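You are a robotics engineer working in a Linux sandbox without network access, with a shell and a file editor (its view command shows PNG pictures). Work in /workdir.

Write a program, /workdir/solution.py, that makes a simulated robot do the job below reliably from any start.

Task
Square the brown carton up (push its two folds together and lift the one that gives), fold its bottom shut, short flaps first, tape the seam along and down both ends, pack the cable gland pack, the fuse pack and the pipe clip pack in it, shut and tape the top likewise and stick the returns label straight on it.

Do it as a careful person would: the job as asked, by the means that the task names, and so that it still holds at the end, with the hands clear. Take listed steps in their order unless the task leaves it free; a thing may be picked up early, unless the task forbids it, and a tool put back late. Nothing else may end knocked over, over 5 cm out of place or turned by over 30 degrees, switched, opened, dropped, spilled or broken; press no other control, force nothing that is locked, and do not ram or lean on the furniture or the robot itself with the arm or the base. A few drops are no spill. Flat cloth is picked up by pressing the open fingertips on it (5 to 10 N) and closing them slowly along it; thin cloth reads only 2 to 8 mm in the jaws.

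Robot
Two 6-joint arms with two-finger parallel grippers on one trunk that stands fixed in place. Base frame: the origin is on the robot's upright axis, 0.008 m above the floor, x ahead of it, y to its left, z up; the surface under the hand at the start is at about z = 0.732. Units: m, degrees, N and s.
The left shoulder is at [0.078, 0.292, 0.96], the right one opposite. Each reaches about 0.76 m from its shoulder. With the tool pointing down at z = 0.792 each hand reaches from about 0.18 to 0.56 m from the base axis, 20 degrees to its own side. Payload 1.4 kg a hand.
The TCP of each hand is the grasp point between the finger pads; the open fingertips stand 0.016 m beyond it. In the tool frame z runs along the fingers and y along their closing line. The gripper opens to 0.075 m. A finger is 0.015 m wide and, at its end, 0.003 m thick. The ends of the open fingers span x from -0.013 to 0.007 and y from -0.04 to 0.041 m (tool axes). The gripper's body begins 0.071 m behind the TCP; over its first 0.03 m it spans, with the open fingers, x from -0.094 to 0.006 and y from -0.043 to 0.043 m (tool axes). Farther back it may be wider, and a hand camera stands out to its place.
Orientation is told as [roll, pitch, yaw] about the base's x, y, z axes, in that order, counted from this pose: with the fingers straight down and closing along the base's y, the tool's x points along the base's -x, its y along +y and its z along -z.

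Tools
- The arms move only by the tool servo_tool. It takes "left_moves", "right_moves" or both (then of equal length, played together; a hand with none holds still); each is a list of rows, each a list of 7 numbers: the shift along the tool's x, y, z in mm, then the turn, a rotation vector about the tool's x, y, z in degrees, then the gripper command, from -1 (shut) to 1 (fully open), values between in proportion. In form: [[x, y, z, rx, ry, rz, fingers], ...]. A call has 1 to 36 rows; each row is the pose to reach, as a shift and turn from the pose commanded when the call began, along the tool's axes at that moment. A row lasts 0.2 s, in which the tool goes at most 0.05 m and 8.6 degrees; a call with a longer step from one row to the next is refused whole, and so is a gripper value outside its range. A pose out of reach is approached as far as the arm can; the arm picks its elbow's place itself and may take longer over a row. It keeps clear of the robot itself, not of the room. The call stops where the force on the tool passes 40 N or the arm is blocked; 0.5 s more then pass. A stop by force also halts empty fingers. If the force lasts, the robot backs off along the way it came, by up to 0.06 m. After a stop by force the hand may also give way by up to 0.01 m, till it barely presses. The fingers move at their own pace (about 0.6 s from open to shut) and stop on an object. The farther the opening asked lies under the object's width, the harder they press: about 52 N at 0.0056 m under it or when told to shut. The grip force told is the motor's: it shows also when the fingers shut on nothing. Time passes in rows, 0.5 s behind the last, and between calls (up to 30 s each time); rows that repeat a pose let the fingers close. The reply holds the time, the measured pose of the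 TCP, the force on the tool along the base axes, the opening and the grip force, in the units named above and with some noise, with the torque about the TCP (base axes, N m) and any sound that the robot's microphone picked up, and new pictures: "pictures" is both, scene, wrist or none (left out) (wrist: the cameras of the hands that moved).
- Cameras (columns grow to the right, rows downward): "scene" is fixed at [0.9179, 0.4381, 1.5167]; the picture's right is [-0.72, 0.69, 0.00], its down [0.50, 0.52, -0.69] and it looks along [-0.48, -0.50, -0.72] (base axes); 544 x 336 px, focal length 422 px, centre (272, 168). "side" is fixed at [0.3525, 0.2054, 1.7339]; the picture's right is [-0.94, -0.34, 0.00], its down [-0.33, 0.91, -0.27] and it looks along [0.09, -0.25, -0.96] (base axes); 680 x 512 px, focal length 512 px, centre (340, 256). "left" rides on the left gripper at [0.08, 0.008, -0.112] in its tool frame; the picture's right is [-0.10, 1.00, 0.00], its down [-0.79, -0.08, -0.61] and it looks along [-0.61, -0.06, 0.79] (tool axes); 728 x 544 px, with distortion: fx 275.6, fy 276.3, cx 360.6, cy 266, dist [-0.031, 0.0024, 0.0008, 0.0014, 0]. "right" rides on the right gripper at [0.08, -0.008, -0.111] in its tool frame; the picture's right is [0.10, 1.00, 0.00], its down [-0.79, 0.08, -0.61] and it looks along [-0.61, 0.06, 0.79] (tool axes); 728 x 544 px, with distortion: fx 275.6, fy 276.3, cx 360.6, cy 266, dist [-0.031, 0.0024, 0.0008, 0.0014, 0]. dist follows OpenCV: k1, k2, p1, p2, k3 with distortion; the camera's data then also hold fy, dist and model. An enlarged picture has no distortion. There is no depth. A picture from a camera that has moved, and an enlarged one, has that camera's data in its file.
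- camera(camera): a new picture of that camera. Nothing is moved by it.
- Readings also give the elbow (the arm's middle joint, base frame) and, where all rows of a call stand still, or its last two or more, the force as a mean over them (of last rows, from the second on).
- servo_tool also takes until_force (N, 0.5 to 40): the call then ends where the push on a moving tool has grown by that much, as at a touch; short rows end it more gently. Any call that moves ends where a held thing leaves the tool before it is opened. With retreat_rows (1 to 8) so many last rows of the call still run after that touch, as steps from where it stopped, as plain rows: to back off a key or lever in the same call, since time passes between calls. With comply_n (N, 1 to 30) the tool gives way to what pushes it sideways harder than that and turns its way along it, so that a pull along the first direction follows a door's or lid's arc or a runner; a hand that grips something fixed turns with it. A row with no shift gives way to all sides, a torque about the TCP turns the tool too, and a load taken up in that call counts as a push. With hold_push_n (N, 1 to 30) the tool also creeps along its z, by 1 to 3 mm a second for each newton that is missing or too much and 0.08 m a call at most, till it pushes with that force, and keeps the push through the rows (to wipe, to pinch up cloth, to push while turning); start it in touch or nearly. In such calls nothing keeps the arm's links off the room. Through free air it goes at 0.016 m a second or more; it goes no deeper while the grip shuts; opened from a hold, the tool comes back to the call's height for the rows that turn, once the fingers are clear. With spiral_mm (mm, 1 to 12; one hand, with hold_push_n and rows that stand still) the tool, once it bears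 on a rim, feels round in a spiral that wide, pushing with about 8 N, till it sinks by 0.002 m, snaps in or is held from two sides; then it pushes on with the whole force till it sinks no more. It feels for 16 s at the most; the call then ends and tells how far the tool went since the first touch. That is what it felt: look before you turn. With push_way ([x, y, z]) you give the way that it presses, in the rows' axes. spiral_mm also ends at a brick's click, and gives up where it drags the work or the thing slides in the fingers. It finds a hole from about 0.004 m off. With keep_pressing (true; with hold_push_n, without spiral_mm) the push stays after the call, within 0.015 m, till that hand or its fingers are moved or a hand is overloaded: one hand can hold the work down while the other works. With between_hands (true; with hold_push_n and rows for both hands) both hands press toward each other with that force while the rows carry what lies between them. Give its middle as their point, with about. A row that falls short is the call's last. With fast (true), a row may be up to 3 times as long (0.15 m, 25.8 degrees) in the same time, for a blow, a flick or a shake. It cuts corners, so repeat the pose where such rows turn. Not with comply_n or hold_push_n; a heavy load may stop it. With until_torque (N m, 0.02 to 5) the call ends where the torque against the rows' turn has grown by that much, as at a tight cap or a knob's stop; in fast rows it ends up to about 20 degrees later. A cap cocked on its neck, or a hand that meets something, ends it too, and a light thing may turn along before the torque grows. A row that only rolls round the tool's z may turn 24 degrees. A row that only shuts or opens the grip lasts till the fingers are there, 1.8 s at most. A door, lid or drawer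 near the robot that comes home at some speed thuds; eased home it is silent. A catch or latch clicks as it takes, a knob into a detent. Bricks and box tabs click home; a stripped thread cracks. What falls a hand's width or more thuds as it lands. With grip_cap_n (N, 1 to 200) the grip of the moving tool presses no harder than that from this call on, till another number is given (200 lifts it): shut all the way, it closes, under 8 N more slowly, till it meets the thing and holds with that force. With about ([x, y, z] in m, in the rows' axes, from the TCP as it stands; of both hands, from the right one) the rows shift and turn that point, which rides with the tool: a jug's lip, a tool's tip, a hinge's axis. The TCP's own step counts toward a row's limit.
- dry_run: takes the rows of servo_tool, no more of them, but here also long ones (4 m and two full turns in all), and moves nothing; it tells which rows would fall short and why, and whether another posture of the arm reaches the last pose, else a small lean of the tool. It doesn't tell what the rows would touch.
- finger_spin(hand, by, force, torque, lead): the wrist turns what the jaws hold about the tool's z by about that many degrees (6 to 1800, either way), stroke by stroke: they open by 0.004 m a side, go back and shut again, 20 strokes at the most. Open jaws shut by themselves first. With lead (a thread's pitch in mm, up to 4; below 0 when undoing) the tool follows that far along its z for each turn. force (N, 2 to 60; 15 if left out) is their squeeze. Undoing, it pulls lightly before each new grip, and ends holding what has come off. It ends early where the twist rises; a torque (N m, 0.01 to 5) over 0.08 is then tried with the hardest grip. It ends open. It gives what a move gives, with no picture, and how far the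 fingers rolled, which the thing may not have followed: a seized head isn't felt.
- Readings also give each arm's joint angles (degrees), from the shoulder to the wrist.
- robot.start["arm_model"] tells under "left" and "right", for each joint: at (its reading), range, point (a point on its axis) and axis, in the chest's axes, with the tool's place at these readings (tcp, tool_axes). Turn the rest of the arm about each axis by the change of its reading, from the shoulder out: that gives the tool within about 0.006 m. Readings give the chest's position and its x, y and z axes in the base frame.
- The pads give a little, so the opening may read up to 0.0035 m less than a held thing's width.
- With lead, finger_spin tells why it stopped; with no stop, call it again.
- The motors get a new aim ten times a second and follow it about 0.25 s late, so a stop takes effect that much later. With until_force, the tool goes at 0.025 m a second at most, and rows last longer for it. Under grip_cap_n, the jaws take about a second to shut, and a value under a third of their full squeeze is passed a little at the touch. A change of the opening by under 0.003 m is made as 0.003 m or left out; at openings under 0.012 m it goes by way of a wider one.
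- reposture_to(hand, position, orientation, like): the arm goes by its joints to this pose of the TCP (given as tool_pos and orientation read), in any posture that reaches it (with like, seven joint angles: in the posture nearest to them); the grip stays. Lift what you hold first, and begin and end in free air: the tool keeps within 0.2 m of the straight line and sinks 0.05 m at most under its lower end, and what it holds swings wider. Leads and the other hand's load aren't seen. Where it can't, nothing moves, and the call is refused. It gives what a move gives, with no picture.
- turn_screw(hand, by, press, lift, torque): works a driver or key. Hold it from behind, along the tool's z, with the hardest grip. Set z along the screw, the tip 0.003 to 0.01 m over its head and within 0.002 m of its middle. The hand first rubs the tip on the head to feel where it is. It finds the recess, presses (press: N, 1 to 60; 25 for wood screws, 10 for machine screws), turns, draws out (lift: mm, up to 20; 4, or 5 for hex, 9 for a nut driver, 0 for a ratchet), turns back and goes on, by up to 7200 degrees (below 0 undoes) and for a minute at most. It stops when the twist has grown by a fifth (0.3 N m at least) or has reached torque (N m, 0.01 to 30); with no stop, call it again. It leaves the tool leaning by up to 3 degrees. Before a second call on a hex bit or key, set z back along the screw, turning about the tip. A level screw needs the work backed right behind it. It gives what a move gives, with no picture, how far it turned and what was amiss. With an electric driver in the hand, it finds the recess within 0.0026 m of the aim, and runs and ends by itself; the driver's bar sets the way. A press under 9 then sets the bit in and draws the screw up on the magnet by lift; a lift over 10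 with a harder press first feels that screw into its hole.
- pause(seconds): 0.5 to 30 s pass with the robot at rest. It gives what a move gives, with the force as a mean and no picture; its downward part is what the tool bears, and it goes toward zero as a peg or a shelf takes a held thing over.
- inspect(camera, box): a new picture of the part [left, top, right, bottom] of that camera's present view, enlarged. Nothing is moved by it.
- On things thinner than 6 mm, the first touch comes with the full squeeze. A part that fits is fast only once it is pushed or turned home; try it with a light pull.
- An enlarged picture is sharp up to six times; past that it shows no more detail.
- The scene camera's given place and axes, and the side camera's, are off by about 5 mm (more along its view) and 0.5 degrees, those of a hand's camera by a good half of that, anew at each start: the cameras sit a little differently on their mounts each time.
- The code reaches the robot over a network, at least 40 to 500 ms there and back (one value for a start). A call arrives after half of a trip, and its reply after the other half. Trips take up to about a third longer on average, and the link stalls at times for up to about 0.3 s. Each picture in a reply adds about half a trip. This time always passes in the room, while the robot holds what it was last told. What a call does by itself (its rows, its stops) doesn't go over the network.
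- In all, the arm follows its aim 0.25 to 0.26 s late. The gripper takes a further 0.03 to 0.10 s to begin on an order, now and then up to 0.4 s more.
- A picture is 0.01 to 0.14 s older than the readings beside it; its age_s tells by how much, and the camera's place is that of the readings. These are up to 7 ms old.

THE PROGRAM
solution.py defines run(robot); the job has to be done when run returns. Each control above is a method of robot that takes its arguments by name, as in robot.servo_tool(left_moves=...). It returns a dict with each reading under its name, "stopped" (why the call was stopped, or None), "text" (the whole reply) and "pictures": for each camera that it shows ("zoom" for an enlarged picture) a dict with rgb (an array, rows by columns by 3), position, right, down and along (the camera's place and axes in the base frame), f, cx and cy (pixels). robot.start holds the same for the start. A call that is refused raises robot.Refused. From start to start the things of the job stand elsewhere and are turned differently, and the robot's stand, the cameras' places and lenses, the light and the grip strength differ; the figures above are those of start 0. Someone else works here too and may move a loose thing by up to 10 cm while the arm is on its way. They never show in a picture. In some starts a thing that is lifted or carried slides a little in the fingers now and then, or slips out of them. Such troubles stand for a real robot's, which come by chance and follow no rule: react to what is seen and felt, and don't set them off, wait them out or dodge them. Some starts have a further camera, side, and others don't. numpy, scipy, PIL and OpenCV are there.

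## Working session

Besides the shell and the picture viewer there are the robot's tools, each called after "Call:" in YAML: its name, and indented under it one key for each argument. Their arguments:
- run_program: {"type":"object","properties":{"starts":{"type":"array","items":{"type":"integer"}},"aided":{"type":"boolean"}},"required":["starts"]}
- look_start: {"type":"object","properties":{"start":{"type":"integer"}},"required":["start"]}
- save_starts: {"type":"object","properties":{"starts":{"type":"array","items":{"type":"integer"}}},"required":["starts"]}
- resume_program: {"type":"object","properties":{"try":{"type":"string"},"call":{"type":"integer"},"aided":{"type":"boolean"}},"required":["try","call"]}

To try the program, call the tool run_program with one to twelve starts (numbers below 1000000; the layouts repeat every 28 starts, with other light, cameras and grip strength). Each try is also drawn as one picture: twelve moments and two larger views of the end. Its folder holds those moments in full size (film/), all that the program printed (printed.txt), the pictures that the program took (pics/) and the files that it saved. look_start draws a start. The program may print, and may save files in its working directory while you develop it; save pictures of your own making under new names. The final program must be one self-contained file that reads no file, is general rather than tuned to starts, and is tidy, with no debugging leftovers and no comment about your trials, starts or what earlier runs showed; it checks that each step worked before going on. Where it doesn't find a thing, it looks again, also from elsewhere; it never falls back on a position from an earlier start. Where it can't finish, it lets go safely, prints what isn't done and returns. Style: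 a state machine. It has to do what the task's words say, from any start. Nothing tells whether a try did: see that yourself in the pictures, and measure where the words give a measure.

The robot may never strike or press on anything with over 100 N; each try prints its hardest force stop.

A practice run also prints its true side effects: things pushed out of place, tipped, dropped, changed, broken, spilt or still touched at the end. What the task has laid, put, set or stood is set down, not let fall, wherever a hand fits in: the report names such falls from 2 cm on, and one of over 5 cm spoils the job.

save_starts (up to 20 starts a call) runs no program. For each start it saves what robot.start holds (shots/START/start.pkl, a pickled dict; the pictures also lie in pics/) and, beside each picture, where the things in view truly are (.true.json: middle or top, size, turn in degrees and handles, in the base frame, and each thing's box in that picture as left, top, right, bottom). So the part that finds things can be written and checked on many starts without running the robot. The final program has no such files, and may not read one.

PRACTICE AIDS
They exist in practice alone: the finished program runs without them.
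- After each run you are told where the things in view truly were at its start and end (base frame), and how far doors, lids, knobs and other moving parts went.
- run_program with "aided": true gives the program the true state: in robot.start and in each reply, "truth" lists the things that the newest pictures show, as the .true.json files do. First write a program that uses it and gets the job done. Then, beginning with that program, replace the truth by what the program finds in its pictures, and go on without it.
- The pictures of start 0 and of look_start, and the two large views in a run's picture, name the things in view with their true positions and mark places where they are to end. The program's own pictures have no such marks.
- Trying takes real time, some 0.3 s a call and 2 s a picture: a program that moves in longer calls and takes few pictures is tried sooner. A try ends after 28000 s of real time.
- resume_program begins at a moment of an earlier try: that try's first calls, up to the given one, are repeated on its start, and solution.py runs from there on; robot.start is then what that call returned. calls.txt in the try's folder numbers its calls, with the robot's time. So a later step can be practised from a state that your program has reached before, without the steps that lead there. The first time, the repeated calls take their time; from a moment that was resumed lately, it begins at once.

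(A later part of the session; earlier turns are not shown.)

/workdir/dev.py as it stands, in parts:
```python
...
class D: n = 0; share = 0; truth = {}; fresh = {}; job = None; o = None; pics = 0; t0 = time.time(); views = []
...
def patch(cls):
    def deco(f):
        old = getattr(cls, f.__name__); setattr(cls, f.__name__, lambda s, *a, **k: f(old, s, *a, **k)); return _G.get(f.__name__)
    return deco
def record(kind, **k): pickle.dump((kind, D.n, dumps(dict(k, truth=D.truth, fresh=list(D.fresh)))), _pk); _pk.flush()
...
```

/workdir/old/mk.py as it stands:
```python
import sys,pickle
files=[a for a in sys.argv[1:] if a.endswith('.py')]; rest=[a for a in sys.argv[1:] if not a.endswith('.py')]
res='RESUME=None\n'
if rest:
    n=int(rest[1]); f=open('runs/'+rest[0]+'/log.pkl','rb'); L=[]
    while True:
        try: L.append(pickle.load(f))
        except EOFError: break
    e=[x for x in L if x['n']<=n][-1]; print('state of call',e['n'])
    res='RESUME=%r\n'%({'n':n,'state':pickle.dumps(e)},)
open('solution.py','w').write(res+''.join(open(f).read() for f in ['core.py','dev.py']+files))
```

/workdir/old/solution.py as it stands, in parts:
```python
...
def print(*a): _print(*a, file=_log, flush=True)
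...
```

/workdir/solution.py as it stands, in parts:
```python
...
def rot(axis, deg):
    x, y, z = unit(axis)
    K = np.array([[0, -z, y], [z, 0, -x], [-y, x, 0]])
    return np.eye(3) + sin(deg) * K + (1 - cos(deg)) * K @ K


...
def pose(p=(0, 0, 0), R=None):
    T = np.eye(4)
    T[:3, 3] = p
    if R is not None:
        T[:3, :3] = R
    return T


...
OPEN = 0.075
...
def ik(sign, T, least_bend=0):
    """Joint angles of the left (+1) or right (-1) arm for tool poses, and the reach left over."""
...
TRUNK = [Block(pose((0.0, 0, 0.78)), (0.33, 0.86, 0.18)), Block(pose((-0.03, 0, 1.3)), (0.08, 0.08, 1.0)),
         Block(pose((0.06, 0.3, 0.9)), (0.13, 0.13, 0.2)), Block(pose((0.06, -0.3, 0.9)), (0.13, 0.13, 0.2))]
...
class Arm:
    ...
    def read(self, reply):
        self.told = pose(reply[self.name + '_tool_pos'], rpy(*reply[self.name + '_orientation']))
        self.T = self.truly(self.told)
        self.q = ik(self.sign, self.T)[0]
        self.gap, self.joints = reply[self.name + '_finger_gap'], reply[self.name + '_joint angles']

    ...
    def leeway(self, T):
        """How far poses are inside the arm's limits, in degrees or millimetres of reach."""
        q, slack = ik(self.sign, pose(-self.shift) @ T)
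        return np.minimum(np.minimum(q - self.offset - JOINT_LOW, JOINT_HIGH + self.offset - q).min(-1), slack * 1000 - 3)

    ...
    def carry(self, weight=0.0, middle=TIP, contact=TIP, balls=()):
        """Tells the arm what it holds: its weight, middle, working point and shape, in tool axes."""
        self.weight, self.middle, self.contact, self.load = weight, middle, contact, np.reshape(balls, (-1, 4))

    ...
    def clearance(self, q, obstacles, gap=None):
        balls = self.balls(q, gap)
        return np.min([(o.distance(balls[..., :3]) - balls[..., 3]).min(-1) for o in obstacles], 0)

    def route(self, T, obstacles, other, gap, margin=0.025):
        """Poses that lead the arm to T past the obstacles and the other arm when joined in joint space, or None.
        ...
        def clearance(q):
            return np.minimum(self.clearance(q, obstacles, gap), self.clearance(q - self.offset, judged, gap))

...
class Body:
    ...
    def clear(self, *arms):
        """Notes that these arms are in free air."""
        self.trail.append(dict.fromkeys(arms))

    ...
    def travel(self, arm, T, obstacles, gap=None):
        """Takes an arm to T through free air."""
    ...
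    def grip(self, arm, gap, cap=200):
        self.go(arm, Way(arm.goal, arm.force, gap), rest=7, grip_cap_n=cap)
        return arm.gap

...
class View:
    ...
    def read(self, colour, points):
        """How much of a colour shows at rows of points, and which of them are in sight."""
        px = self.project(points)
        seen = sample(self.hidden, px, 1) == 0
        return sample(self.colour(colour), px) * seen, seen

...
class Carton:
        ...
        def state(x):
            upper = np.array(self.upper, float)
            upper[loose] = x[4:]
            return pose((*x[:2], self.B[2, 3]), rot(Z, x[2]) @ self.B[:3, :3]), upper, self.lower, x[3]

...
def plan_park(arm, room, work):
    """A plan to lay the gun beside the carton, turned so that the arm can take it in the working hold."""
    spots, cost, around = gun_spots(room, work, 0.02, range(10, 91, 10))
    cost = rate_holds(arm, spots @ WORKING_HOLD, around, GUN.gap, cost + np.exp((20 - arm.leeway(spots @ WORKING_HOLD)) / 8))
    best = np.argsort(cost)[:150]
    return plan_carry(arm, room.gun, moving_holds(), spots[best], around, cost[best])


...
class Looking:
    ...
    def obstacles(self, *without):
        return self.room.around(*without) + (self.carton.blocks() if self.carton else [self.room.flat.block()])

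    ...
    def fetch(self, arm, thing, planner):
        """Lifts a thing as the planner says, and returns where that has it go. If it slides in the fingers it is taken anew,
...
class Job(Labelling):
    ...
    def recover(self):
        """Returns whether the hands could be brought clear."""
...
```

```bash
cd /workdir && cp old/final_199.py solution.py; sed 's/ # .*//' runs/203_start547/log.txt | cut -c1-150 | head -70
```

```text
  78 let_go l 303,302,1022 e 0,0,0 F -0,-0,0 g 75 | r 550,-527,934 e 0,0,0 F -0,-0,-0 g 22
  80 travel l 309,300,1020 e 1,-0,-2 F 0,-0,1 g 75
  81 travel l 311,300,1021 e 3,-0,-1 F 0,-0,1 g 0
  83 travel r 291,-300,1012 e -17,0,-9 F 1,-0,6 g 22
  84 travel r 290,-299,1012 e -17,1,-10 F 1,-1,6 g 22
  85 travel r 343,-427,993 e -19,4,-15 F 2,-1,2 g 22
~ 86 tape gun False 1 share 0.00 False ('425,-416,1011', 13.0) 0,0,100 159
  87 travel r 456,-455,869 e -22,8,-21 F 3,-2,1 g 22
~ 88 tape gun False 2 share 0.00 False ('539,-442,885', 14.0) 0,0,100 159
  89 travel r 508,-430,858 e -10,10,-15 F -1,-1,3 g 22
~ 90 tape gun False 3 share 0.00 False ('472,-501,865', -103.0) 0,0,100 169
  91 travel r 349,-638,909 e -4,1,-16 F -1,-0,3 g 22
~ 92 tape gun False 4 share 0.00 False ('293,-630,844', -174.0) 0,0,100 120
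  93 travel r 544,-422,1019 e -5,3,-21 F -1,-1,2 g 22
~ 94 tape gun False 5 share 0.00 False ('497,-476,977', -114.0) 0,0,100 142
  95 travel r 524,-649,849 e -12,11,-25 F 1,-1,0 g 22
~ 96 tape gun False 6 share 0.00 False ('462,-692,817', -129.0) 0,0,100 146
  97 travel r 345,-178,1011 e -12,1,-9 F 0,-1,1 g 22
~ 98 tape gun False 7 share 0.00 False ('350,-261,1006', -72.0) 0,0,100 161
!RECOVER 98 Setback('the tape gun is not to be seen') ['come_away:3025', 'come_away:2848', 'set_right:2861', 'seek:1968']
recover: the tape gun is not to be seen
  99 let_go l 311,300,1021 e 3,-0,-1 F 0,-0,1 g 0 | r 345,-178,1011 e -12,1,-9 F 1,-1,1 g 22
  100 travel l 311,300,1021 e 3,-0,-1 F 0,-0,1 g 0
  101 travel l 311,300,1021 e 3,-0,-1 F 0,-0,1 g 0
  102 travel r 291,-297,1014 e -16,3,-8 F 2,-1,8 g 22
  103 travel r 291,-297,1014 e -16,3,-8 F 2,-1,8 g 22
  104 travel r 346,-424,994 e -16,7,-15 F 3,-2,-0 g 22
~ 105 tape gun False 1 share 0.00 False ('427,-414,1012', 14.0) 0,0,100 159
  106 travel r 453,-455,866 e -25,8,-23 F 2,-1,1 g 22
~ 107 tape gun False 2 share 0.00 False ('536,-442,883', 14.0) 0,0,100 159
  108 travel r 500,-429,856 e -11,11,-15 F -0,-2,3 g 22
~ 109 tape gun False 3 share 0.00 False ('484,-506,868', -89.0) 0,0,100 172
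  110 travel r 253,-654,943 e -4,1,-19 F -1,1,4 g 22
~ 111 tape gun False 4 share 0.00 False ('211,-610,879', 137.0) 0,0,100 112
  112 travel r 473,-583,942 e -6,-2,-28 F -0,1,5 g 22
~ 113 tape gun False 5 share 0.00 False ('413,-592,878', -156.0) 0,0,100 126
  114 travel r 558,-606,839 e -9,12,-23 F -0,-1,3 g 22
~ 115 tape gun False 6 share 0.00 False ('500,-664,848', -120.0) 0,0,100 157
  116 travel r 323,-188,1005 e -14,1,-8 F 1,-1,-0 g 22
~ 117 tape gun False 7 share 0.00 False ('348,-269,1012', -60.0) 0,0,100 165
!RECOVER 117 Setback('the tape gun is not to be seen') ['come_away:3025', 'come_away:2848', 'set_right:2861', 'seek:1968']
recover: the tape gun is not to be seen
  118 let_go l 311,300,1021 e 3,-0,-1 F 0,-0,1 g 0 | r 323,-188,1005 e -14,1,-8 F 1,-1,-0 g 22
  119 travel l 311,300,1021 e 3,-0,-1 F 0,-0,1 g 0
  120 travel l 311,300,1021 e 3,-0,-1 F 0,-0,1 g 0
  121 travel r 294,-296,1013 e -14,4,-8 F 2,-1,5 g 22
  122 travel r 294,-296,1013 e -14,4,-8 F 2,-1,5 g 22
  123 travel r 345,-426,993 e -16,5,-16 F 2,-1,1 g 22
~ 124 tape gun False 1 share 0.00 False ('427,-413,1017', 16.0) 0,0,100 158
  125 travel r 456,-455,868 e -23,8,-22 F 2,-1,1 g 22
~ 126 tape gun False 2 share 0.00 False ('539,-439,891', 16.0) 0,0,100 158
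  127 travel r 489,-380,916 e -10,10,-16 F -1,-1,5 g 22
~ 128 tape gun False 3 share 0.00 False ('470,-461,936', -90.0) 0,0,100 170
  129 travel r 320,-654,876 e -5,4,-20 F 0,-0,3 g 22
~ 130 tape gun False 4 share 0.00 False ('269,-622,809', 156.0) 0,0,100 113
  131 travel r 464,-584,932 e -15,-3,-37 F 2,2,6 g 22
~ 132 tape gun False 5 share 0.00 False ('399,-592,874', -160.0) 0,0,100 129
  133 travel r 561,-605,840 e -6,13,-21 F -0,-1,2 g 22
~ 134 tape gun False 6 share 0.00 False ('498,-660,864', -124.0) 0,0,100 153
  135 travel r 325,-185,1002 e -12,4,-11 F 0,-2,3 g 22
~ 136 tape gun False 7 share 0.00 False ('346,-268,1024', -62.0) 0,0,100 162
!RECOVER 136 Setback('the tape gun is not to be seen') ['come_away:3025', 'come_away:2848', 'set_right:2861', 'seek:1968']
recover: the tape gun is not to be seen
  137 let_go l 311,300,1021 e 3,-0,-1 F 0,-0,1 g 0 | r 325,-185,1002 e -12,4,-11 F 0,-2,3 g 22
  138 travel l 311,300,1021 e 3,-0,-1 F 0,-0,1 g 0
  139 travel l 311,300,1021 e 3,-0,-1 F 0,-0,1 g 0
  140 travel r 293,-298,1012 e -15,2,-10 F 1,-0,7 g 22
  141 travel r 293,-298,1012 e -15,2,-10 F 1,-0,7 g 22
recover False
!SOUND 142 ['thud']
```

```bash
cd /workdir && cat > xdrop.py <<'EOF'

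@patch(Job)
def enter(old, job, state):
    if state.__name__ != 'turn_gun': return old(job, state)
    room, body, arm = job.room, job.body, job.right; gun = room.gun
    rng = np.random.default_rng(int(room.z * 1e6) + SEED)
    for k in range(3):
        try:
            body.clear(*body.arms)
            job.fetch(arm, gun, lambda: plan_park(arm, room, job.work))
            for _ in range(3000):
                T = pose((room.edge[0, 3] + rng.uniform(.22, .36), rng.uniform(-.55, -.33), room.z + rng.uniform(.1, .2)), rot(Z, rng.uniform(-150, 170)) @ rot(X, rng.uniform(-130, 130))) @ gun.held
                if arm.leeway(T) > 6 and arm.clearance(ik(arm.sign, T)[0], job.obstacles() + TRUNK) > .025 and arm.route(T, job.obstacles(), job.left, .03): break
            body.travel(arm, T, job.obstacles())
            arm.carry()
            with suppress(Setback): body.grip(arm, OPEN)
            body.grip(arm, 0)
        except Setback as e: print('!PREP', D.n, e)
        print('= %d drop%d' % (D.n, k)); record('state', job=job, state='drop')
        ok = job.recover(); print('= %d recovered' % D.n, ok)
        if not ok: break
SEED = 1
EOF
python3 mk.py xdrop.py && python3 -c "import ast;ast.parse(open('solution.py').read())"
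```

```text
(no output)
```

Call:
run_program:
  starts: [547,551,538,540,545,552,548,533]
  aided: true

```text
start 547: the program ran to its end; ended at 322 s after 219 calls; force stops 0; side effects: none; picture: runs/204_start547/film.png
truly, at the start (base frame, m): brown carton middle [0.476, -0.08, 0.737], turned -91.0 degrees; cable gland pack middle [0.307, 0.097, 0.755], turned -174.0 degrees; brown carton inside top [0.432, -0.08, 0.814], turned -91.0 degrees; fuse pack middle [0.309, 0.205, 0.745], turned -107.0 degrees; pipe clip pack middle [0.458, 0.253, 0.754], turned -90.0 degrees; returns label middle [0.566, 0.209, 0.81], turned -63.0 degrees; brown carton left bottom flap middle [0.392, -0.044, 0.743], turned to 0.0 degrees (shut 90.0, open 0.0); brown carton front bottom flap middle [0.387, -0.079, 0.737], turned to 0.0 degrees (shut 90.0, open 0.0); brown carton back bottom flap middle [0.385, -0.229, 0.746], turned to 0.0 degrees (shut 90.0, open 0.0); brown carton left wall middle [0.477, -0.045, 0.743], turned to 2.0 degrees (shut 90.0, open 0.0); brown carton right bottom flap middle [0.389, -0.264, 0.739], turned to -0.0 degrees (shut 90.0, open 0.0); brown carton back wall middle [0.474, -0.23, 0.746], turned to 178.0 degrees (shut 90.0, open 0.0); label feeder middle [0.589, 0.221, 0.773], turned -63.0 degrees; brown carton right wall middle [0.473, -0.265, 0.739], turned to 2.0 degrees (shut 90.0, open 0.0); brown carton left top flap middle [0.562, -0.046, 0.743], turned to 0.0 degrees (shut 90.0, open 0.0); brown carton front top flap middle [0.565, -0.082, 0.737], turned to 0.0 degrees (shut 90.0, open 0.0)
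truly, at the end (base frame, m): brown carton middle [0.424, -0.11, 0.862], turned -27.0 degrees; cable gland pack middle [0.342, 0.378, 0.755], turned 135.0 degrees; brown carton inside top [0.459, -0.042, 0.906], turned -27.0 degrees; fuse pack middle [0.309, 0.205, 0.745], turned -107.0 degrees; pipe clip pack middle [0.458, 0.253, 0.754], turned -90.0 degrees; returns label middle [0.566, 0.209, 0.81], turned -63.0 degrees; blue tape gun middle [0.378, -0.279, 0.764], turned -75.0 degrees; brown carton front bottom flap middle [0.424, -0.11, 0.95], turned to 0.1 degrees (shut 90.0, open 0.0); brown carton right wall middle [0.565, -0.095, 0.862], turned to 84.6 degrees (shut 90.0, open 0.0); brown carton right bottom flap middle [0.565, -0.095, 0.947], turned to -0.0 degrees (shut 90.0, open 0.0); brown carton front top flap middle [0.425, -0.11, 0.773], turned to 0.8 degrees (shut 90.0, open 0.0); brown carton right top flap middle [0.565, -0.095, 0.777], turned to 0.0 degrees (shut 90.0, open 0.0); brown carton left bottom flap middle [0.365, 0.006, 0.947], turned to 0.0 degrees (shut 90.0, open 0.0); brown carton left wall middle [0.365, 0.005, 0.862], turned to 84.6 degrees (shut 90.0, open 0.0); brown carton back bottom flap middle [0.506, 0.021, 0.95], turned to -1.3 degrees (shut 90.0, open 0.0); label feeder middle [0.589, 0.221, 0.773], turned -63.0 degrees
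truly, parts that move: brown carton left bottom flap turns from 90 (shut) to 0 (open) degrees: 0 at the start, 0 to 0 on the way, 0 at the end; brown carton front bottom flap turns from 90 (shut) to 0 (open) degrees: 0 at the start, 0 to 0.2 on the way, 0.1 at the end; brown carton back bottom flap turns from 90 (shut) to 0 (open) degrees: 0 at the start, -8.3 to 0 on the way, -1.3 at the end; brown carton left wall turns from 90 (shut) to 0 (open) degrees: 2 at the start, 2 to 135 on the way, 84.6 at the end; brown carton right bottom flap turns from 90 (shut) to 0 (open) degrees: -0 at the start, -0 to -0 on the way, -0 at the end; brown carton back wall turns from 90 (shut) to 0 (open) degrees: 178 at the start, 45 to 178 on the way, 95.4 at the end; brown carton right wall turns from 90 (shut) to 0 (open) degrees: 2 at the start, 2 to 135 on the way, 84.6 at the end; brown carton left top flap turns from 90 (shut) to 0 (open) degrees: 0 at the start, 0 to 0 on the way, -0 at the end

start 551: the program ran to its end; ended at 434 s after 244 calls; force stops 0; side effects: none; picture: runs/204_start551/film.png
truly, at the start (base frame, m): brown carton middle [0.483, -0.108, 0.735], turned -93.0 degrees; cable gland pack middle [0.333, 0.147, 0.753], turned -81.0 degrees; brown carton inside top [0.438, -0.106, 0.812], turned -93.0 degrees; fuse pack middle [0.45, 0.123, 0.743], turned -141.0 degrees; pipe clip pack middle [0.387, 0.307, 0.752], turned -129.0 degrees; returns label middle [0.557, 0.201, 0.809], turned -91.0 degrees; brown carton left bottom flap middle [0.399, -0.069, 0.742], turned to 0.0 degrees (shut 90.0, open 0.0); brown carton front bottom flap middle [0.394, -0.104, 0.735], turned to 0.0 degrees (shut 90.0, open 0.0); brown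 carton back bottom flap middle [0.387, -0.254, 0.744], turned to 0.0 degrees (shut 90.0, open 0.0); brown carton left wall middle [0.484, -0.073, 0.742], turned to 2.0 degrees (shut 90.0, open 0.0); brown carton right bottom flap middle [0.389, -0.289, 0.738], turned to -0.0 degrees (shut 90.0, open 0.0); brown carton back wall middle [0.476, -0.258, 0.744], turned to 178.0 degrees (shut 90.0, open 0.0); brown carton right wall middle [0.474, -0.293, 0.738], turned to 2.0 degrees (shut 90.0, open 0.0); brown carton left top flap middle [0.569, -0.077, 0.742], turned to 0.0 degrees (shut 90.0, open 0.0); brown carton front top flap middle [0.571, -0.112, 0.735], turned to 0.0 degrees (shut 90.0, open 0.0); brown carton back top flap middle [0.565, -0.262, 0.744], turned to 0.0 degrees (shut 90.0, open 0.0)
truly, at the end (base frame, m): brown carton middle [0.368, -0.144, 0.86], turned -45.0 degrees; cable gland pack middle [0.543, 0.414, 0.753], turned -30.0 degrees; brown carton inside top [0.423, -0.09, 0.904], turned -45.0 degrees; fuse pack middle [0.383, 0.455, 0.743], turned 165.0 degrees; pipe clip pack middle [0.387, 0.307, 0.752], turned -129.0 degrees; returns label middle [0.557, 0.201, 0.809], turned -91.0 degrees; brown carton front bottom flap middle [0.368, -0.144, 0.949], turned to 0.4 degrees (shut 90.0, open 0.0); blue tape gun middle [0.428, -0.609, 0.762], turned 39.0 degrees; brown carton right bottom flap middle [0.502, -0.17, 0.945], turned to -0.0 degrees (shut 90.0, open 0.0); brown carton right wall middle [0.502, -0.17, 0.86], turned to 89.6 degrees (shut 90.0, open 0.0); brown carton front top flap middle [0.369, -0.144, 0.771], turned to 1.3 degrees (shut 90.0, open 0.0); brown carton left bottom flap middle [0.345, -0.011, 0.945], turned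 to 0.0 degrees (shut 90.0, open 0.0); brown carton right top flap middle [0.502, -0.17, 0.775], turned to -0.0 degrees (shut 90.0, open 0.0); brown carton left wall middle [0.345, -0.011, 0.86], turned to 89.6 degrees (shut 90.0, open 0.0); label feeder middle [0.583, 0.2, 0.771], turned -91.0 degrees
truly, parts that move: brown carton left bottom flap turns from 90 (shut) to 0 (open) degrees: 0 at the start, 0 to 0 on the way, 0 at the end; brown carton front bottom flap turns from 90 (shut) to 0 (open) degrees: 0 at the start, 0 to 0.4 on the way, 0.4 at the end; brown carton back bottom flap turns from 90 (shut) to 0 (open) degrees: 0 at the start, -8.2 to 0 on the way, -1.4 at the end; brown carton left wall turns from 90 (shut) to 0 (open) degrees: 2 at the start, 2 to 135 on the way, 89.6 at the end; brown carton right bottom flap turns from 90 (shut) to 0 (open) degrees: -0 at the start, -0 to -0 on the way, -0 at the end; brown carton back wall turns from 90 (shut) to 0 (open) degrees: 178 at the start, 45 to 178 on the way, 90.4 at the end; brown carton right wall turns from 90 (shut) to 0 (open) degrees: 2 at the start, 2 to 135 on the way, 89.6 at the end; brown carton left top flap turns from 90 (shut) to 0 (open) degrees: 0 at the start, 0 to 0 on the way, 0 at the end

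start 538: the program ran to its end; ended at 332 s after 213 calls; force stops 0; side effects: none; picture: runs/204_start538/film.png
truly, at the start (base frame, m): brown carton middle [0.503, -0.051, 0.739], turned -94.0 degrees; cable gland pack middle [0.375, 0.173, 0.757], turned -36.0 degrees; brown carton inside top [0.458, -0.047, 0.815], turned -94.0 degrees; fuse pack middle [0.494, 0.211, 0.747], turned -42.0 degrees; pipe clip pack middle [0.522, 0.359, 0.756], turned -63.0 degrees; returns label middle [0.668, 0.221, 0.812], turned -63.0 degrees; brown carton front bottom flap middle [0.414, -0.044, 0.739], turned to 0.0 degrees (shut 90.0, open 0.0); brown carton left bottom flap middle [0.421, -0.009, 0.745], turned to 0.0 degrees (shut 90.0, open 0.0); brown carton back bottom flap middle [0.403, -0.193, 0.748], turned to 0.0 degrees (shut 90.0, open 0.0); brown carton right bottom flap middle [0.404, -0.229, 0.741], turned to -0.0 degrees (shut 90.0, open 0.0); brown carton left wall middle [0.506, -0.016, 0.745], turned to 2.0 degrees (shut 90.0, open 0.0); brown carton back wall middle [0.491, -0.2, 0.748], turned to 178.0 degrees (shut 90.0, open 0.0); brown carton right wall middle [0.488, -0.236, 0.741], turned to 2.0 degrees (shut 90.0, open 0.0); brown carton left top flap middle [0.59, -0.022, 0.745], turned to 0.0 degrees (shut 90.0, open 0.0); brown carton front top flap middle [0.591, -0.058, 0.739], turned to 0.0 degrees (shut 90.0, open 0.0); brown carton back top flap middle [0.58, -0.207, 0.748], turned to 0.0 degrees (shut 90.0, open 0.0)
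truly, at the end (base frame, m): brown carton middle [0.415, -0.131, 0.863], turned -43.0 degrees; cable gland pack middle [0.383, 0.438, 0.757], turned 75.0 degrees; brown carton inside top [0.467, -0.075, 0.908], turned -43.0 degrees; fuse pack middle [0.494, 0.211, 0.747], turned -42.0 degrees; pipe clip pack middle [0.522, 0.359, 0.756], turned -63.0 degrees; returns label middle [0.668, 0.221, 0.812], turned -63.0 degrees; blue tape gun middle [0.579, -0.427, 0.766], turned 157.0 degrees; brown carton right wall middle [0.55, -0.151, 0.863], turned to 89.4 degrees (shut 90.0, open 0.0); brown carton right bottom flap middle [0.55, -0.152, 0.948], turned to 0.0 degrees (shut 90.0, open 0.0); brown carton left bottom flap middle [0.386, 0.001, 0.948], turned to 0.0 degrees (shut 90.0, open 0.0); brown carton right top flap middle [0.55, -0.152, 0.778], turned to 0.0 degrees (shut 90.0, open 0.0); brown carton left wall middle [0.386, 0.001, 0.863], turned to 89.4 degrees (shut 90.0, open 0.0); brown carton front bottom flap middle [0.415, -0.131, 0.952], turned to 0.3 degrees (shut 90.0, open 0.0); brown carton front top flap middle [0.416, -0.13, 0.775], turned to 1.3 degrees (shut 90.0, open 0.0); brown carton back bottom flap middle [0.522, -0.019, 0.952], turned to -1.3 degrees (shut 90.0, open 0.0); brown carton left top flap middle [0.386, 0.001, 0.778], turned to 0.0 degrees (shut 90.0, open 0.0)
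truly, parts that move: brown carton front bottom flap turns from 90 (shut) to 0 (open) degrees: 0 at the start, 0 to 0.4 on the way, 0.3 at the end; brown carton left bottom flap turns from 90 (shut) to 0 (open) degrees: 0 at the start, 0 to 0 on the way, 0 at the end; brown carton back bottom flap turns from 90 (shut) to 0 (open) degrees: 0 at the start, -8 to 0 on the way, -1.3 at the end; brown carton right bottom flap turns from 90 (shut) to 0 (open) degrees: -0 at the start, -0 to -0 on the way, 0 at the end; brown carton left wall turns from 90 (shut) to 0 (open) degrees: 2 at the start, 2 to 135 on the way, 89.4 at the end; brown carton back wall turns from 90 (shut) to 0 (open) degrees: 178 at the start, 45 to 178 on the way, 90.6 at the end; brown carton right wall turns from 90 (shut) to 0 (open) degrees: 2 at the start, 2 to 135 on the way, 89.4 at the end; brown carton left top flap turns from 90 (shut) to 0 (open) degrees: 0 at the start, 0 to 0 on the way, 0 at the end

start 540: the program ran to its end; ended at 346 s after 218 calls; force stops 0; side effects: none; picture: runs/204_start540/film.png
truly, at the start (base frame, m): brown carton middle [0.355, 0.005, 0.739], turned -73.0 degrees; cable gland pack middle [0.27, 0.205, 0.757], turned -87.0 degrees; brown carton inside top [0.313, -0.009, 0.815], turned -73.0 degrees; fuse pack middle [0.366, 0.348, 0.747], turned 54.0 degrees; pipe clip pack middle [0.441, 0.25, 0.756], turned -70.0 degrees; returns label middle [0.556, 0.269, 0.812], turned -81.0 degrees; brown carton left bottom flap middle [0.264, 0.013, 0.745], turned to 0.0 degrees (shut 90.0, open 0.0); brown carton front bottom flap middle [0.27, -0.022, 0.739], turned to 0.0 degrees (shut 90.0, open 0.0); brown carton left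 wall middle [0.345, 0.038, 0.745], turned to 2.0 degrees (shut 90.0, open 0.0); brown carton left top flap middle [0.426, 0.064, 0.745], turned to 0.0 degrees (shut 90.0, open 0.0); brown carton back bottom flap middle [0.315, -0.165, 0.748], turned to 0.0 degrees (shut 90.0, open 0.0); brown carton front top flap middle [0.44, 0.031, 0.739], turned to 0.0 degrees (shut 90.0, open 0.0); brown carton back wall middle [0.4, -0.138, 0.748], turned to 178.0 degrees (shut 90.0, open 0.0); brown carton back top flap middle [0.485, -0.112, 0.748], turned to 0.0 degrees (shut 90.0, open 0.0); label feeder middle [0.582, 0.273, 0.774], turned -81.0 degrees
truly, at the end (base frame, m): brown carton middle [0.383, -0.136, 0.863], turned -46.0 degrees; cable gland pack middle [0.27, 0.205, 0.757], turned -87.0 degrees; brown carton inside top [0.438, -0.083, 0.908], turned -46.0 degrees; fuse pack middle [0.366, 0.348, 0.747], turned 54.0 degrees; pipe clip pack middle [0.441, 0.25, 0.756], turned -70.0 degrees; returns label middle [0.556, 0.269, 0.812], turned -81.0 degrees; blue tape gun middle [0.497, -0.485, 0.766], turned 54.0 degrees; brown carton right wall middle [0.516, -0.163, 0.863], turned to 89.6 degrees (shut 90.0, open 0.0); brown carton right bottom flap middle [0.516, -0.163, 0.948], turned to 0.0 degrees (shut 90.0, open 0.0); brown carton right top flap middle [0.516, -0.163, 0.778], turned to 0.0 degrees (shut 90.0, open 0.0); brown carton front bottom flap middle [0.383, -0.136, 0.952], turned to 0.2 degrees (shut 90.0, open 0.0); brown carton front top flap middle [0.384, -0.135, 0.774], turned to 1.3 degrees (shut 90.0, open 0.0); brown carton left bottom flap middle [0.361, -0.002, 0.948], turned to 0.0 degrees (shut 90.0, open 0.0); label feeder middle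 [0.582, 0.273, 0.774], turned -81.0 degrees; brown carton left wall middle [0.361, -0.002, 0.863], turned to 89.6 degrees (shut 90.0, open 0.0); brown carton back wall middle [0.494, -0.03, 0.863], turned to 90.4 degrees (shut 90.0, open 0.0)
truly, parts that move: brown carton left bottom flap turns from 90 (shut) to 0 (open) degrees: 0 at the start, 0 to 0 on the way, 0 at the end; brown carton front bottom flap turns from 90 (shut) to 0 (open) degrees: 0 at the start, 0 to 0.2 on the way, 0.2 at the end; brown carton left wall turns from 90 (shut) to 0 (open) degrees: 2 at the start, 2 to 135 on the way, 89.6 at the end; brown carton left top flap turns from 90 (shut) to 0 (open) degrees: 0 at the start, 0 to 0 on the way, 0 at the end; brown carton back bottom flap turns from 90 (shut) to 0 (open) degrees: 0 at the start, -8.7 to 0 on the way, -1.5 at the end; brown carton front top flap turns from 90 (shut) to 0 (open) degrees: 0 at the start, 0 to 1.3 on the way, 1.3 at the end; brown carton back wall turns from 90 (shut) to 0 (open) degrees: 178 at the start, 45 to 178 on the way, 90.4 at the end; brown carton back top flap turns from 90 (shut) to 0 (open) degrees: 0 at the start, 0 to 0 on the way, 0 at the end

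start 545: the program ran to its end; ended at 323 s after 208 calls; force stops 0; side effects: none; picture: runs/204_start545/film.png
truly, at the start (base frame, m): brown carton middle [0.429, -0.075, 0.742], turned -61.0 degrees; cable gland pack middle [0.307, 0.175, 0.76], turned 91.0 degrees; brown carton inside top [0.39, -0.096, 0.818], turned -61.0 degrees; fuse pack middle [0.428, 0.125, 0.75], turned -146.0 degrees; pipe clip pack middle [0.431, 0.262, 0.759], turned -95.0 degrees; returns label middle [0.575, 0.196, 0.815], turned -78.0 degrees; brown carton left bottom flap middle [0.338, -0.085, 0.748], turned to 0.0 degrees (shut 90.0, open 0.0); brown carton front bottom flap middle [0.352, -0.118, 0.742], turned to 0.0 degrees (shut 90.0, open 0.0); brown carton left wall middle [0.412, -0.044, 0.748], turned to 2.0 degrees (shut 90.0, open 0.0); brown carton left top flap middle [0.487, -0.003, 0.748], turned to 0.0 degrees (shut 90.0, open 0.0); label feeder middle [0.601, 0.201, 0.777], turned -78.0 degrees; brown carton front top flap middle [0.507, -0.032, 0.742], turned to 0.0 degrees (shut 90.0, open 0.0); brown carton back bottom flap middle [0.424, -0.249, 0.751], turned to 0.0 degrees (shut 90.0, open 0.0); brown carton back wall middle [0.502, -0.206, 0.751], turned to 178.0 degrees (shut 90.0, open 0.0); brown carton right bottom flap middle [0.445, -0.278, 0.744], turned to -0.0 degrees (shut 90.0, open 0.0); brown carton back top flap middle [0.58, -0.163, 0.751], turned to 0.0 degrees (shut 90.0, open 0.0)
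truly, at the end (base frame, m): brown carton middle [0.378, -0.138, 0.866], turned -46.0 degrees; cable gland pack middle [0.307, 0.175, 0.76], turned 91.0 degrees; brown carton inside top [0.433, -0.085, 0.911], turned -46.0 degrees; fuse pack middle [0.572, 0.416, 0.75], turned -164.0 degrees; pipe clip pack middle [0.431, 0.262, 0.759], turned -95.0 degrees; returns label middle [0.575, 0.196, 0.815], turned -78.0 degrees; blue tape gun middle [0.49, -0.541, 0.769], turned -24.0 degrees; brown carton right wall middle [0.512, -0.166, 0.866], turned to 89.6 degrees (shut 90.0, open 0.0); brown carton right bottom flap middle [0.511, -0.166, 0.951], turned to -0.0 degrees (shut 90.0, open 0.0); brown carton right top flap middle [0.511, -0.166, 0.781], turned to -0.0 degrees (shut 90.0, open 0.0); brown carton left bottom flap middle [0.356, -0.005, 0.951], turned to 0.0 degrees (shut 90.0, open 0.0); brown carton front bottom flap middle [0.378, -0.138, 0.955], turned to 0.3 degrees (shut 90.0, open 0.0); brown carton front top flap middle [0.379, -0.138, 0.778], turned to 1.3 degrees (shut 90.0, open 0.0); brown carton left wall middle [0.356, -0.005, 0.866], turned to 89.6 degrees (shut 90.0, open 0.0); brown carton back bottom flap middle [0.49, -0.032, 0.955], turned to -1.4 degrees (shut 90.0, open 0.0); brown carton back wall middle [0.489, -0.032, 0.866], turned to 90.4 degrees (shut 90.0, open 0.0)
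truly, parts that move: brown carton left bottom flap turns from 90 (shut) to 0 (open) degrees: 0 at the start, 0 to 0 on the way, 0 at the end; brown carton front bottom flap turns from 90 (shut) to 0 (open) degrees: 0 at the start, 0 to 0.3 on the way, 0.3 at the end; brown carton left wall turns from 90 (shut) to 0 (open) degrees: 2 at the start, 2 to 135 on the way, 89.6 at the end; brown carton left top flap turns from 90 (shut) to 0 (open) degrees: 0 at the start, 0 to 0 on the way, 0 at the end; brown carton front top flap turns from 90 (shut) to 0 (open) degrees: 0 at the start, 0 to 1.3 on the way, 1.3 at the end; brown carton back bottom flap turns from 90 (shut) to 0 (open) degrees: 0 at the start, -8.4 to 0 on the way, -1.4 at the end; brown carton back wall turns from 90 (shut) to 0 (open) degrees: 178 at the start, 45 to 178 on the way, 90.4 at the end; brown carton right bottom flap turns from 90 (shut) to 0 (open) degrees: -0 at the start, -0 to -0 on the way, -0 at the end

start 552: the program ran to its end; ended at 325 s after 213 calls; force stops 0; side effects: none; picture: runs/204_start552/film.png
truly, at the start (base frame, m): brown carton middle [0.435, -0.019, 0.748], turned -68.0 degrees; cable gland pack middle [0.222, 0.295, 0.766], turned 113.0 degrees; brown carton inside top [0.394, -0.036, 0.824], turned -68.0 degrees; fuse pack middle [0.321, 0.326, 0.756], turned 40.0 degrees; pipe clip pack middle [0.415, 0.523, 0.765], turned 49.0 degrees; returns label middle [0.495, 0.363, 0.821], turned -74.0 degrees; brown carton left bottom flap middle [0.343, -0.019, 0.754], turned to 0.0 degrees (shut 90.0, open 0.0); brown carton front bottom flap middle [0.353, -0.053, 0.748], turned to 0.0 degrees (shut 90.0, open 0.0); brown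 carton left wall middle [0.422, 0.013, 0.754], turned to 2.0 degrees (shut 90.0, open 0.0); label feeder middle [0.519, 0.37, 0.783], turned -74.0 degrees; brown carton back bottom flap middle [0.41, -0.191, 0.757], turned to 0.0 degrees (shut 90.0, open 0.0); brown carton left top flap middle [0.5, 0.046, 0.754], turned to 0.0 degrees (shut 90.0, open 0.0); brown carton back wall middle [0.492, -0.158, 0.757], turned to 178.0 degrees (shut 90.0, open 0.0); brown carton front top flap middle [0.517, 0.015, 0.748], turned to 0.0 degrees (shut 90.0, open 0.0); brown carton back top flap middle [0.574, -0.124, 0.757], turned to 0.0 degrees (shut 90.0, open 0.0)
truly, at the end (base frame, m): brown carton middle [0.394, -0.139, 0.872], turned -46.0 degrees; cable gland pack middle [0.222, 0.295, 0.766], turned 113.0 degrees; brown carton inside top [0.449, -0.086, 0.917], turned -46.0 degrees; fuse pack middle [0.321, 0.326, 0.756], turned 40.0 degrees; pipe clip pack middle [0.415, 0.523, 0.765], turned 49.0 degrees; returns label middle [0.495, 0.363, 0.821], turned -74.0 degrees; brown carton front bottom flap middle [0.394, -0.139, 0.961], turned to 0.3 degrees (shut 90.0, open 0.0); brown carton right bottom flap middle [0.527, -0.167, 0.957], turned to -0.0 degrees (shut 90.0, open 0.0); brown carton left bottom flap middle [0.372, -0.006, 0.957], turned to -0.0 degrees (shut 90.0, open 0.0); brown carton back bottom flap middle [0.506, -0.033, 0.961], turned to -1.3 degrees (shut 90.0, open 0.0); brown carton right wall middle [0.527, -0.167, 0.872], turned to 89.3 degrees (shut 90.0, open 0.0); brown carton left wall middle [0.372, -0.006, 0.872], turned to 89.3 degrees (shut 90.0, open 0.0); brown carton front top flap middle [0.394, -0.139, 0.783], turned to 1.4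 degrees (shut 90.0, open 0.0); brown carton back wall middle [0.505, -0.034, 0.872], turned to 90.7 degrees (shut 90.0, open 0.0); brown carton right top flap middle [0.527, -0.167, 0.787], turned to -0.0 degrees (shut 90.0, open 0.0); brown carton left top flap middle [0.372, -0.006, 0.787], turned to 0.0 degrees (shut 90.0, open 0.0)
truly, parts that move: brown carton left bottom flap turns from 90 (shut) to 0 (open) degrees: 0 at the start, 0 to 0 on the way, -0 at the end; brown carton front bottom flap turns from 90 (shut) to 0 (open) degrees: 0 at the start, 0 to 0.3 on the way, 0.3 at the end; brown carton left wall turns from 90 (shut) to 0 (open) degrees: 2 at the start, 2 to 135 on the way, 89.3 at the end; brown carton back bottom flap turns from 90 (shut) to 0 (open) degrees: 0 at the start, -8.8 to 0 on the way, -1.3 at the end; brown carton left top flap turns from 90 (shut) to 0 (open) degrees: 0 at the start, 0 to 0 on the way, 0 at the end; brown carton back wall turns from 90 (shut) to 0 (open) degrees: 178 at the start, 45 to 178 on the way, 90.7 at the end; brown carton front top flap turns from 90 (shut) to 0 (open) degrees: 0 at the start, 0 to 1.4 on the way, 1.4 at the end; brown carton back top flap turns from 90 (shut) to 0 (open) degrees: 0 at the start, 0 to 0 on the way, 0 at the end

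start 548: the program ran to its end; ended at 465 s after 219 calls; force stops 0; side effects: none; picture: runs/204_start548/film.png
truly, at the start (base frame, m): brown carton middle [0.505, -0.146, 0.751], turned -111.0 degrees; cable gland pack middle [0.361, 0.223, 0.769], turned -94.0 degrees; brown carton inside top [0.463, -0.13, 0.827], turned -111.0 degrees; fuse pack middle [0.491, 0.052, 0.759], turned -177.0 degrees; pipe clip pack middle [0.499, 0.215, 0.768], turned 175.0 degrees; returns label middle [0.615, 0.075, 0.824], turned -99.0 degrees; brown carton back bottom flap middle [0.368, -0.254, 0.76], turned to 0.0 degrees (shut 90.0, open 0.0); brown carton front bottom flap middle [0.422, -0.114, 0.751], turned to 0.0 degrees (shut 90.0, open 0.0); brown carton left bottom flap middle [0.438, -0.083, 0.757], turned to 0.0 degrees (shut 90.0, open 0.0); brown carton back wall middle [0.451, -0.286, 0.76], turned to 178.0 degrees (shut 90.0, open 0.0); brown carton left wall middle [0.517, -0.113, 0.757], turned to 2.0 degrees (shut 90.0, open 0.0); brown carton back top flap middle [0.534, -0.318, 0.76], turned to 0.0 degrees (shut 90.0, open 0.0); brown carton front top flap middle [0.588, -0.178, 0.751], turned to 0.0 degrees (shut 90.0, open 0.0); brown carton left top flap middle [0.597, -0.144, 0.757], turned to 0.0 degrees (shut 90.0, open 0.0)
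truly, at the end (base frame, m): brown carton middle [0.385, -0.148, 0.875], turned -45.0 degrees; cable gland pack middle [0.361, 0.223, 0.769], turned -94.0 degrees; brown carton inside top [0.439, -0.094, 0.92], turned -45.0 degrees; fuse pack middle [0.618, 0.341, 0.759], turned 150.0 degrees; pipe clip pack middle [0.499, 0.215, 0.768], turned 175.0 degrees; returns label middle [0.615, 0.075, 0.824], turned -99.0 degrees; brown carton left bottom flap middle [0.361, -0.015, 0.96], turned to -0.0 degrees (shut 90.0, open 0.0); blue tape gun middle [0.54, -0.554, 0.778], turned 59.0 degrees; brown carton left wall middle [0.361, -0.015, 0.875], turned to 89.7 degrees (shut 90.0, open 0.0); brown carton back bottom flap middle [0.495, -0.04, 0.964], turned to -1.3 degrees (shut 90.0, open 0.0); brown carton left top flap middle [0.361, -0.015, 0.79], turned to -0.0 degrees (shut 90.0, open 0.0); brown carton back wall middle [0.494, -0.041, 0.875], turned to 90.3 degrees (shut 90.0, open 0.0); brown carton front bottom flap middle [0.385, -0.148, 0.964], turned to 0.1 degrees (shut 90.0, open 0.0); brown carton right bottom flap middle [0.518, -0.174, 0.96], turned to -0.0 degrees (shut 90.0, open 0.0)
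truly, parts that move: brown carton back bottom flap turns from 90 (shut) to 0 (open) degrees: 0 at the start, -7.4 to 0 on the way, -1.3 at the end; brown carton front bottom flap turns from 90 (shut) to 0 (open) degrees: 0 at the start, 0 to 0.1 on the way, 0.1 at the end; brown carton left bottom flap turns from 90 (shut) to 0 (open) degrees: 0 at the start, 0 to 0 on the way, -0 at the end; brown carton back wall turns from 90 (shut) to 0 (open) degrees: 178 at the start, 45 to 178 on the way, 90.3 at the end; brown carton left wall turns from 90 (shut) to 0 (open) degrees: 2 at the start, 2 to 135 on the way, 89.7 at the end; brown carton back top flap turns from 90 (shut) to 0 (open) degrees: 0 at the start, 0 to 0 on the way, 0 at the end; brown carton front top flap turns from 90 (shut) to 0 (open) degrees: 0 at the start, 0 to 1.3 on the way, 1.3 at the end; brown carton left top flap turns from 90 (shut) to 0 (open) degrees: 0 at the start, 0 to 0 on the way, -0 at the end

start 533: the program ran to its end; ended at 314 s after 228 calls; force stops 0; side effects: none; picture: runs/204_start533/film.png
truly, at the start (base frame, m): brown carton middle [0.35, -0.22, 0.748], turned -111.0 degrees; cable gland pack middle [0.439, -0.015, 0.766], turned 166.0 degrees; brown carton inside top [0.308, -0.204, 0.825], turned -111.0 degrees; fuse pack middle [0.6, -0.193, 0.756], turned -44.0 degrees; pipe clip pack middle [0.535, 0.129, 0.765], turned -127.0 degrees; returns label middle [0.614, -0.011, 0.822], turned -121.0 degrees; brown carton left wall middle [0.362, -0.188, 0.755], turned to 2.0 degrees (shut 90.0, open 0.0); brown carton left bottom flap middle [0.283, -0.157, 0.755], turned to 0.0 degrees (shut 90.0, open 0.0); brown carton front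 bottom flap middle [0.267, -0.188, 0.748], turned to 0.0 degrees (shut 90.0, open 0.0); brown carton left top flap middle [0.442, -0.219, 0.755], turned to 0.0 degrees (shut 90.0, open 0.0); brown carton front top flap middle [0.432, -0.253, 0.748], turned to 0.0 degrees (shut 90.0, open 0.0); brown carton back wall middle [0.295, -0.36, 0.757], turned to 178.0 degrees (shut 90.0, open 0.0); brown carton back bottom flap middle [0.212, -0.328, 0.757], turned to 0.0 degrees (shut 90.0, open 0.0); brown carton back top flap middle [0.378, -0.392, 0.757], turned to 0.0 degrees (shut 90.0, open 0.0); leaflet middle [0.627, -0.418, 0.879], turned -133.0 degrees; label feeder middle [0.636, -0.024, 0.784], turned -121.0 degrees
truly, at the end (base frame, m): brown carton middle [0.407, -0.057, 0.748], turned -101.0 degrees; cable gland pack middle [0.633, 0.231, 0.766], turned 151.0 degrees; brown carton inside top [0.363, -0.049, 0.825], turned -101.0 degrees; fuse pack middle [0.631, 0.129, 0.756], turned -14.0 degrees; pipe clip pack middle [0.535, 0.129, 0.765], turned -127.0 degrees; returns label middle [0.614, -0.011, 0.822], turned -121.0 degrees; brown carton right bottom flap middle [0.289, -0.223, 0.751], turned to -0.0 degrees (shut 90.0, open 0.0); brown carton back bottom flap middle [0.292, -0.188, 0.757], turned to 0.0 degrees (shut 90.0, open 0.0); brown carton back wall middle [0.379, -0.204, 0.757], turned to 178.0 degrees (shut 90.0, open 0.0); brown carton back top flap middle [0.466, -0.221, 0.757], turned to 0.1 degrees (shut 90.0, open 0.0); brown carton front bottom flap middle [0.32, -0.04, 0.748], turned to 0.0 degrees (shut 90.0, open 0.0); leaflet middle [0.627, -0.418, 0.879], turned -133.0 degrees; brown carton left bottom flap middle [0.33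, -0.007, 0.755], turned to 0.0 degrees (shut 90.0, open 0.0); brown carton left wall middle [0.414, -0.023, 0.755], turned to 2.0 degrees (shut 90.0, open 0.0); brown carton front top flap middle [0.494, -0.074, 0.748], turned to 0.0 degrees (shut 90.0, open 0.0); blue tape gun middle [0.174, -0.596, 0.775], turned -33.0 degrees
truly, parts that move: brown carton left wall turns from 90 (shut) to 0 (open) degrees: 2 at the start, 2 to 2 on the way, 2 at the end; brown carton left bottom flap turns from 90 (shut) to 0 (open) degrees: 0 at the start, 0 to 0 on the way, 0 at the end; brown carton front bottom flap turns from 90 (shut) to 0 (open) degrees: 0 at the start, 0 to 0 on the way, 0 at the end; brown carton left top flap turns from 90 (shut) to 0 (open) degrees: 0 at the start, 0 to 0 on the way, 0 at the end; brown carton front top flap turns from 90 (shut) to 0 (open) degrees: 0 at the start, 0 to 0 on the way, 0 at the end; brown carton back wall turns from 90 (shut) to 0 (open) degrees: 178 at the start, 178 to 178 on the way, 178 at the end; brown carton back bottom flap turns from 90 (shut) to 0 (open) degrees: 0 at the start, 0 to 0 on the way, 0 at the end; brown carton back top flap turns from 90 (shut) to 0 (open) degrees: 0 at the start, 0 to 0.1 on the way, 0.1 at the end
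```

```bash
cd /workdir && cp old/final_199.py solution.py; cat > dr <<'EOF'
#!/usr/bin/env python3
import sys,glob,re
for f in sorted(glob.glob('runs/%s_start*/log.txt'%sys.argv[1])):
    on=False; out=''; last=''
    for l in open(f):
        w=l.split()
        if not w: continue
        if w[0]=='=' and w[2].startswith('drop'): on=True; out+='\n  %s@%s:'%(w[2],w[1]); last=''
        elif w[0]=='=' and w[2]=='recovered': on=False; out+=' => %s@%s'%(w[3],w[1])
        elif w[0] in('!RECOVER','!CRASH','!PREP','!SETBACK') or w[0]=='!STOP': out+=' '+l.strip()[:95]
        elif on and w[0]=='~' and 'tape gun True' in l: out+=' [%s %s]'%(w[1],re.sub(r"[()']",'',l.split('share')[1][6:].strip())); last=''
        elif on and w[0].isdigit() and w[1] in('tow','prod','slide','fetch','put') and w[1]!=last: out+=' '+w[1].upper(); last=w[1]
    print(f.split('/')[1],out)
EOF
chmod +x dr; ./dr 204
```

```text
204_start533  !STOP 66 stopped in row 4 (left hand): the held thing left the tool; the commanded pose is now  !SETBACK 67 an arm has been stopped ['arrange:2200', 'put_aside:2120', 'put:2059', 'travel:468' !SETBACK 169 the left arm has no room ['arrange:2200', 'put_aside:2120', 'fetch:2031', 'plan:21 !SETBACK 178 the left arm has no room ['arrange:2200', 'put_aside:2120', 'fetch:2031', 'plan:21 !SETBACK 187 the left arm has no room ['arrange:2200', 'put_aside:2120', 'fetch:2031', 'plan:21 !SETBACK 196 the left arm has no room ['arrange:2200', 'put_aside:2120', 'fetch:2031', 'plan:21 !SETBACK 205 the left arm has no room ['arrange:2200', 'put_aside:2120', 'fetch:2031', 'plan:21 !SETBACK 214 the left arm has no room ['arrange:2200', 'put_aside:2120', 'fetch:2031', 'plan:21 !SETBACK 223 the left arm has no room ['arrange:2200', 'put_aside:2120', 'fetch:2031', 'plan:21
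204_start538 
  drop0@146: [157 611,-347, 6 576,-350,766, 6.0 0,0,100 0] => True@157
  drop1@168: [179 558,-428, -18 522,-413,766, -18.0 0,0,100 0] => True@179
  drop2@190: [201 719,-383, 157 753,-392,766, 158.0 0,0,100 0] SLIDE [213 545,-417, 156 579,-427,766, 157.0 0,0,100 0] => True@213
204_start540 
  drop0@136: [147 512,-364, -21 494,-323,786, -23.0 37,-93,0 90] PROD [157 468,-452, -35 440,-430,766, -35.0 0,0,100 0] => True@157
  drop1@168: [179 540,-544, -72 531,-507,766, -73.0 0,0,100 0] => True@179
  drop2@190: [201 569,-559, 83 573,-594,766, 82.0 0,0,100 0] TOW [218 513,-455, 54 497,-485,766, 54.0 0,0,100 0] => True@218
204_start545 
  drop0@149: [160 545,-491, 18 505,-500,769, 18.0 0,0,100 0] => True@160
  drop1@172: [183 505,-563, -54 478,-531,769, -54.0 0,0,100 0] => True@183
  drop2@197: [208 530,-557, -24 490,-541,769, -24.0 0,0,100 0] => True@208
204_start547 
  drop0@141: [152 505,-367, -11 471,-359,764, -11.0 0,0,100 0] => True@152
  drop1@163: PUT [181 584,-385, -11 551,-376,764, -11.0] => True@181
  drop2@194: [209 471,-274, -51 474,-225,784, -51.0 37,-93,0 90] PROD [219 387,-316, -75 378,-279,764, -75.0 0,0,100 0] => True@219
204_start548 
  drop0@153: [165 496,-528, -6 461,-522,778, -6.0 0,0,100 0] => True@165
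  drop1@176: PUT [194 528,-532, -6 495,-526,778, -6.0] => True@194
  drop2@208: [219 554,-527, 59 540,-554,778, 59.0 0,0,100 0] => True@219
204_start551  !STOP 158 stopped in row 7 (right hand): the held thing left the tool; the commanded pose is no !PREP 159 an arm has been stopped
  drop0@159: [172 621,-528, 14 588,-539,762, 14.0 0,0,100 0] => True@172
  drop1@183: [194 536,-620, -31 507,-601,762, -31.0 0,0,100 0] => True@194
  drop2@218: [229 570,-358, 130 599,-387,762, 130.0 0,0,100 0] TOW [244 454,-583, 39 428,-609,762, 39.0 0,0,100 0] => True@244
204_start552  !SETBACK 12 the carton is not to be seen ['survey:1912']
  drop0@143: [154 507,-529, -44 488,-504,775, -44.0 0,0,100 0] => True@154
  drop1@165: [176 469,-662, -16 441,-651,775, -15.0 0,0,100 0] => True@176
  drop2@190: [201 443,-525, 20 413,-511,787, 26.0 37,-93,0 90] PROD [213 488,-615, 0 458,-616,775, 0.0 0,0,100 0] => True@213
```

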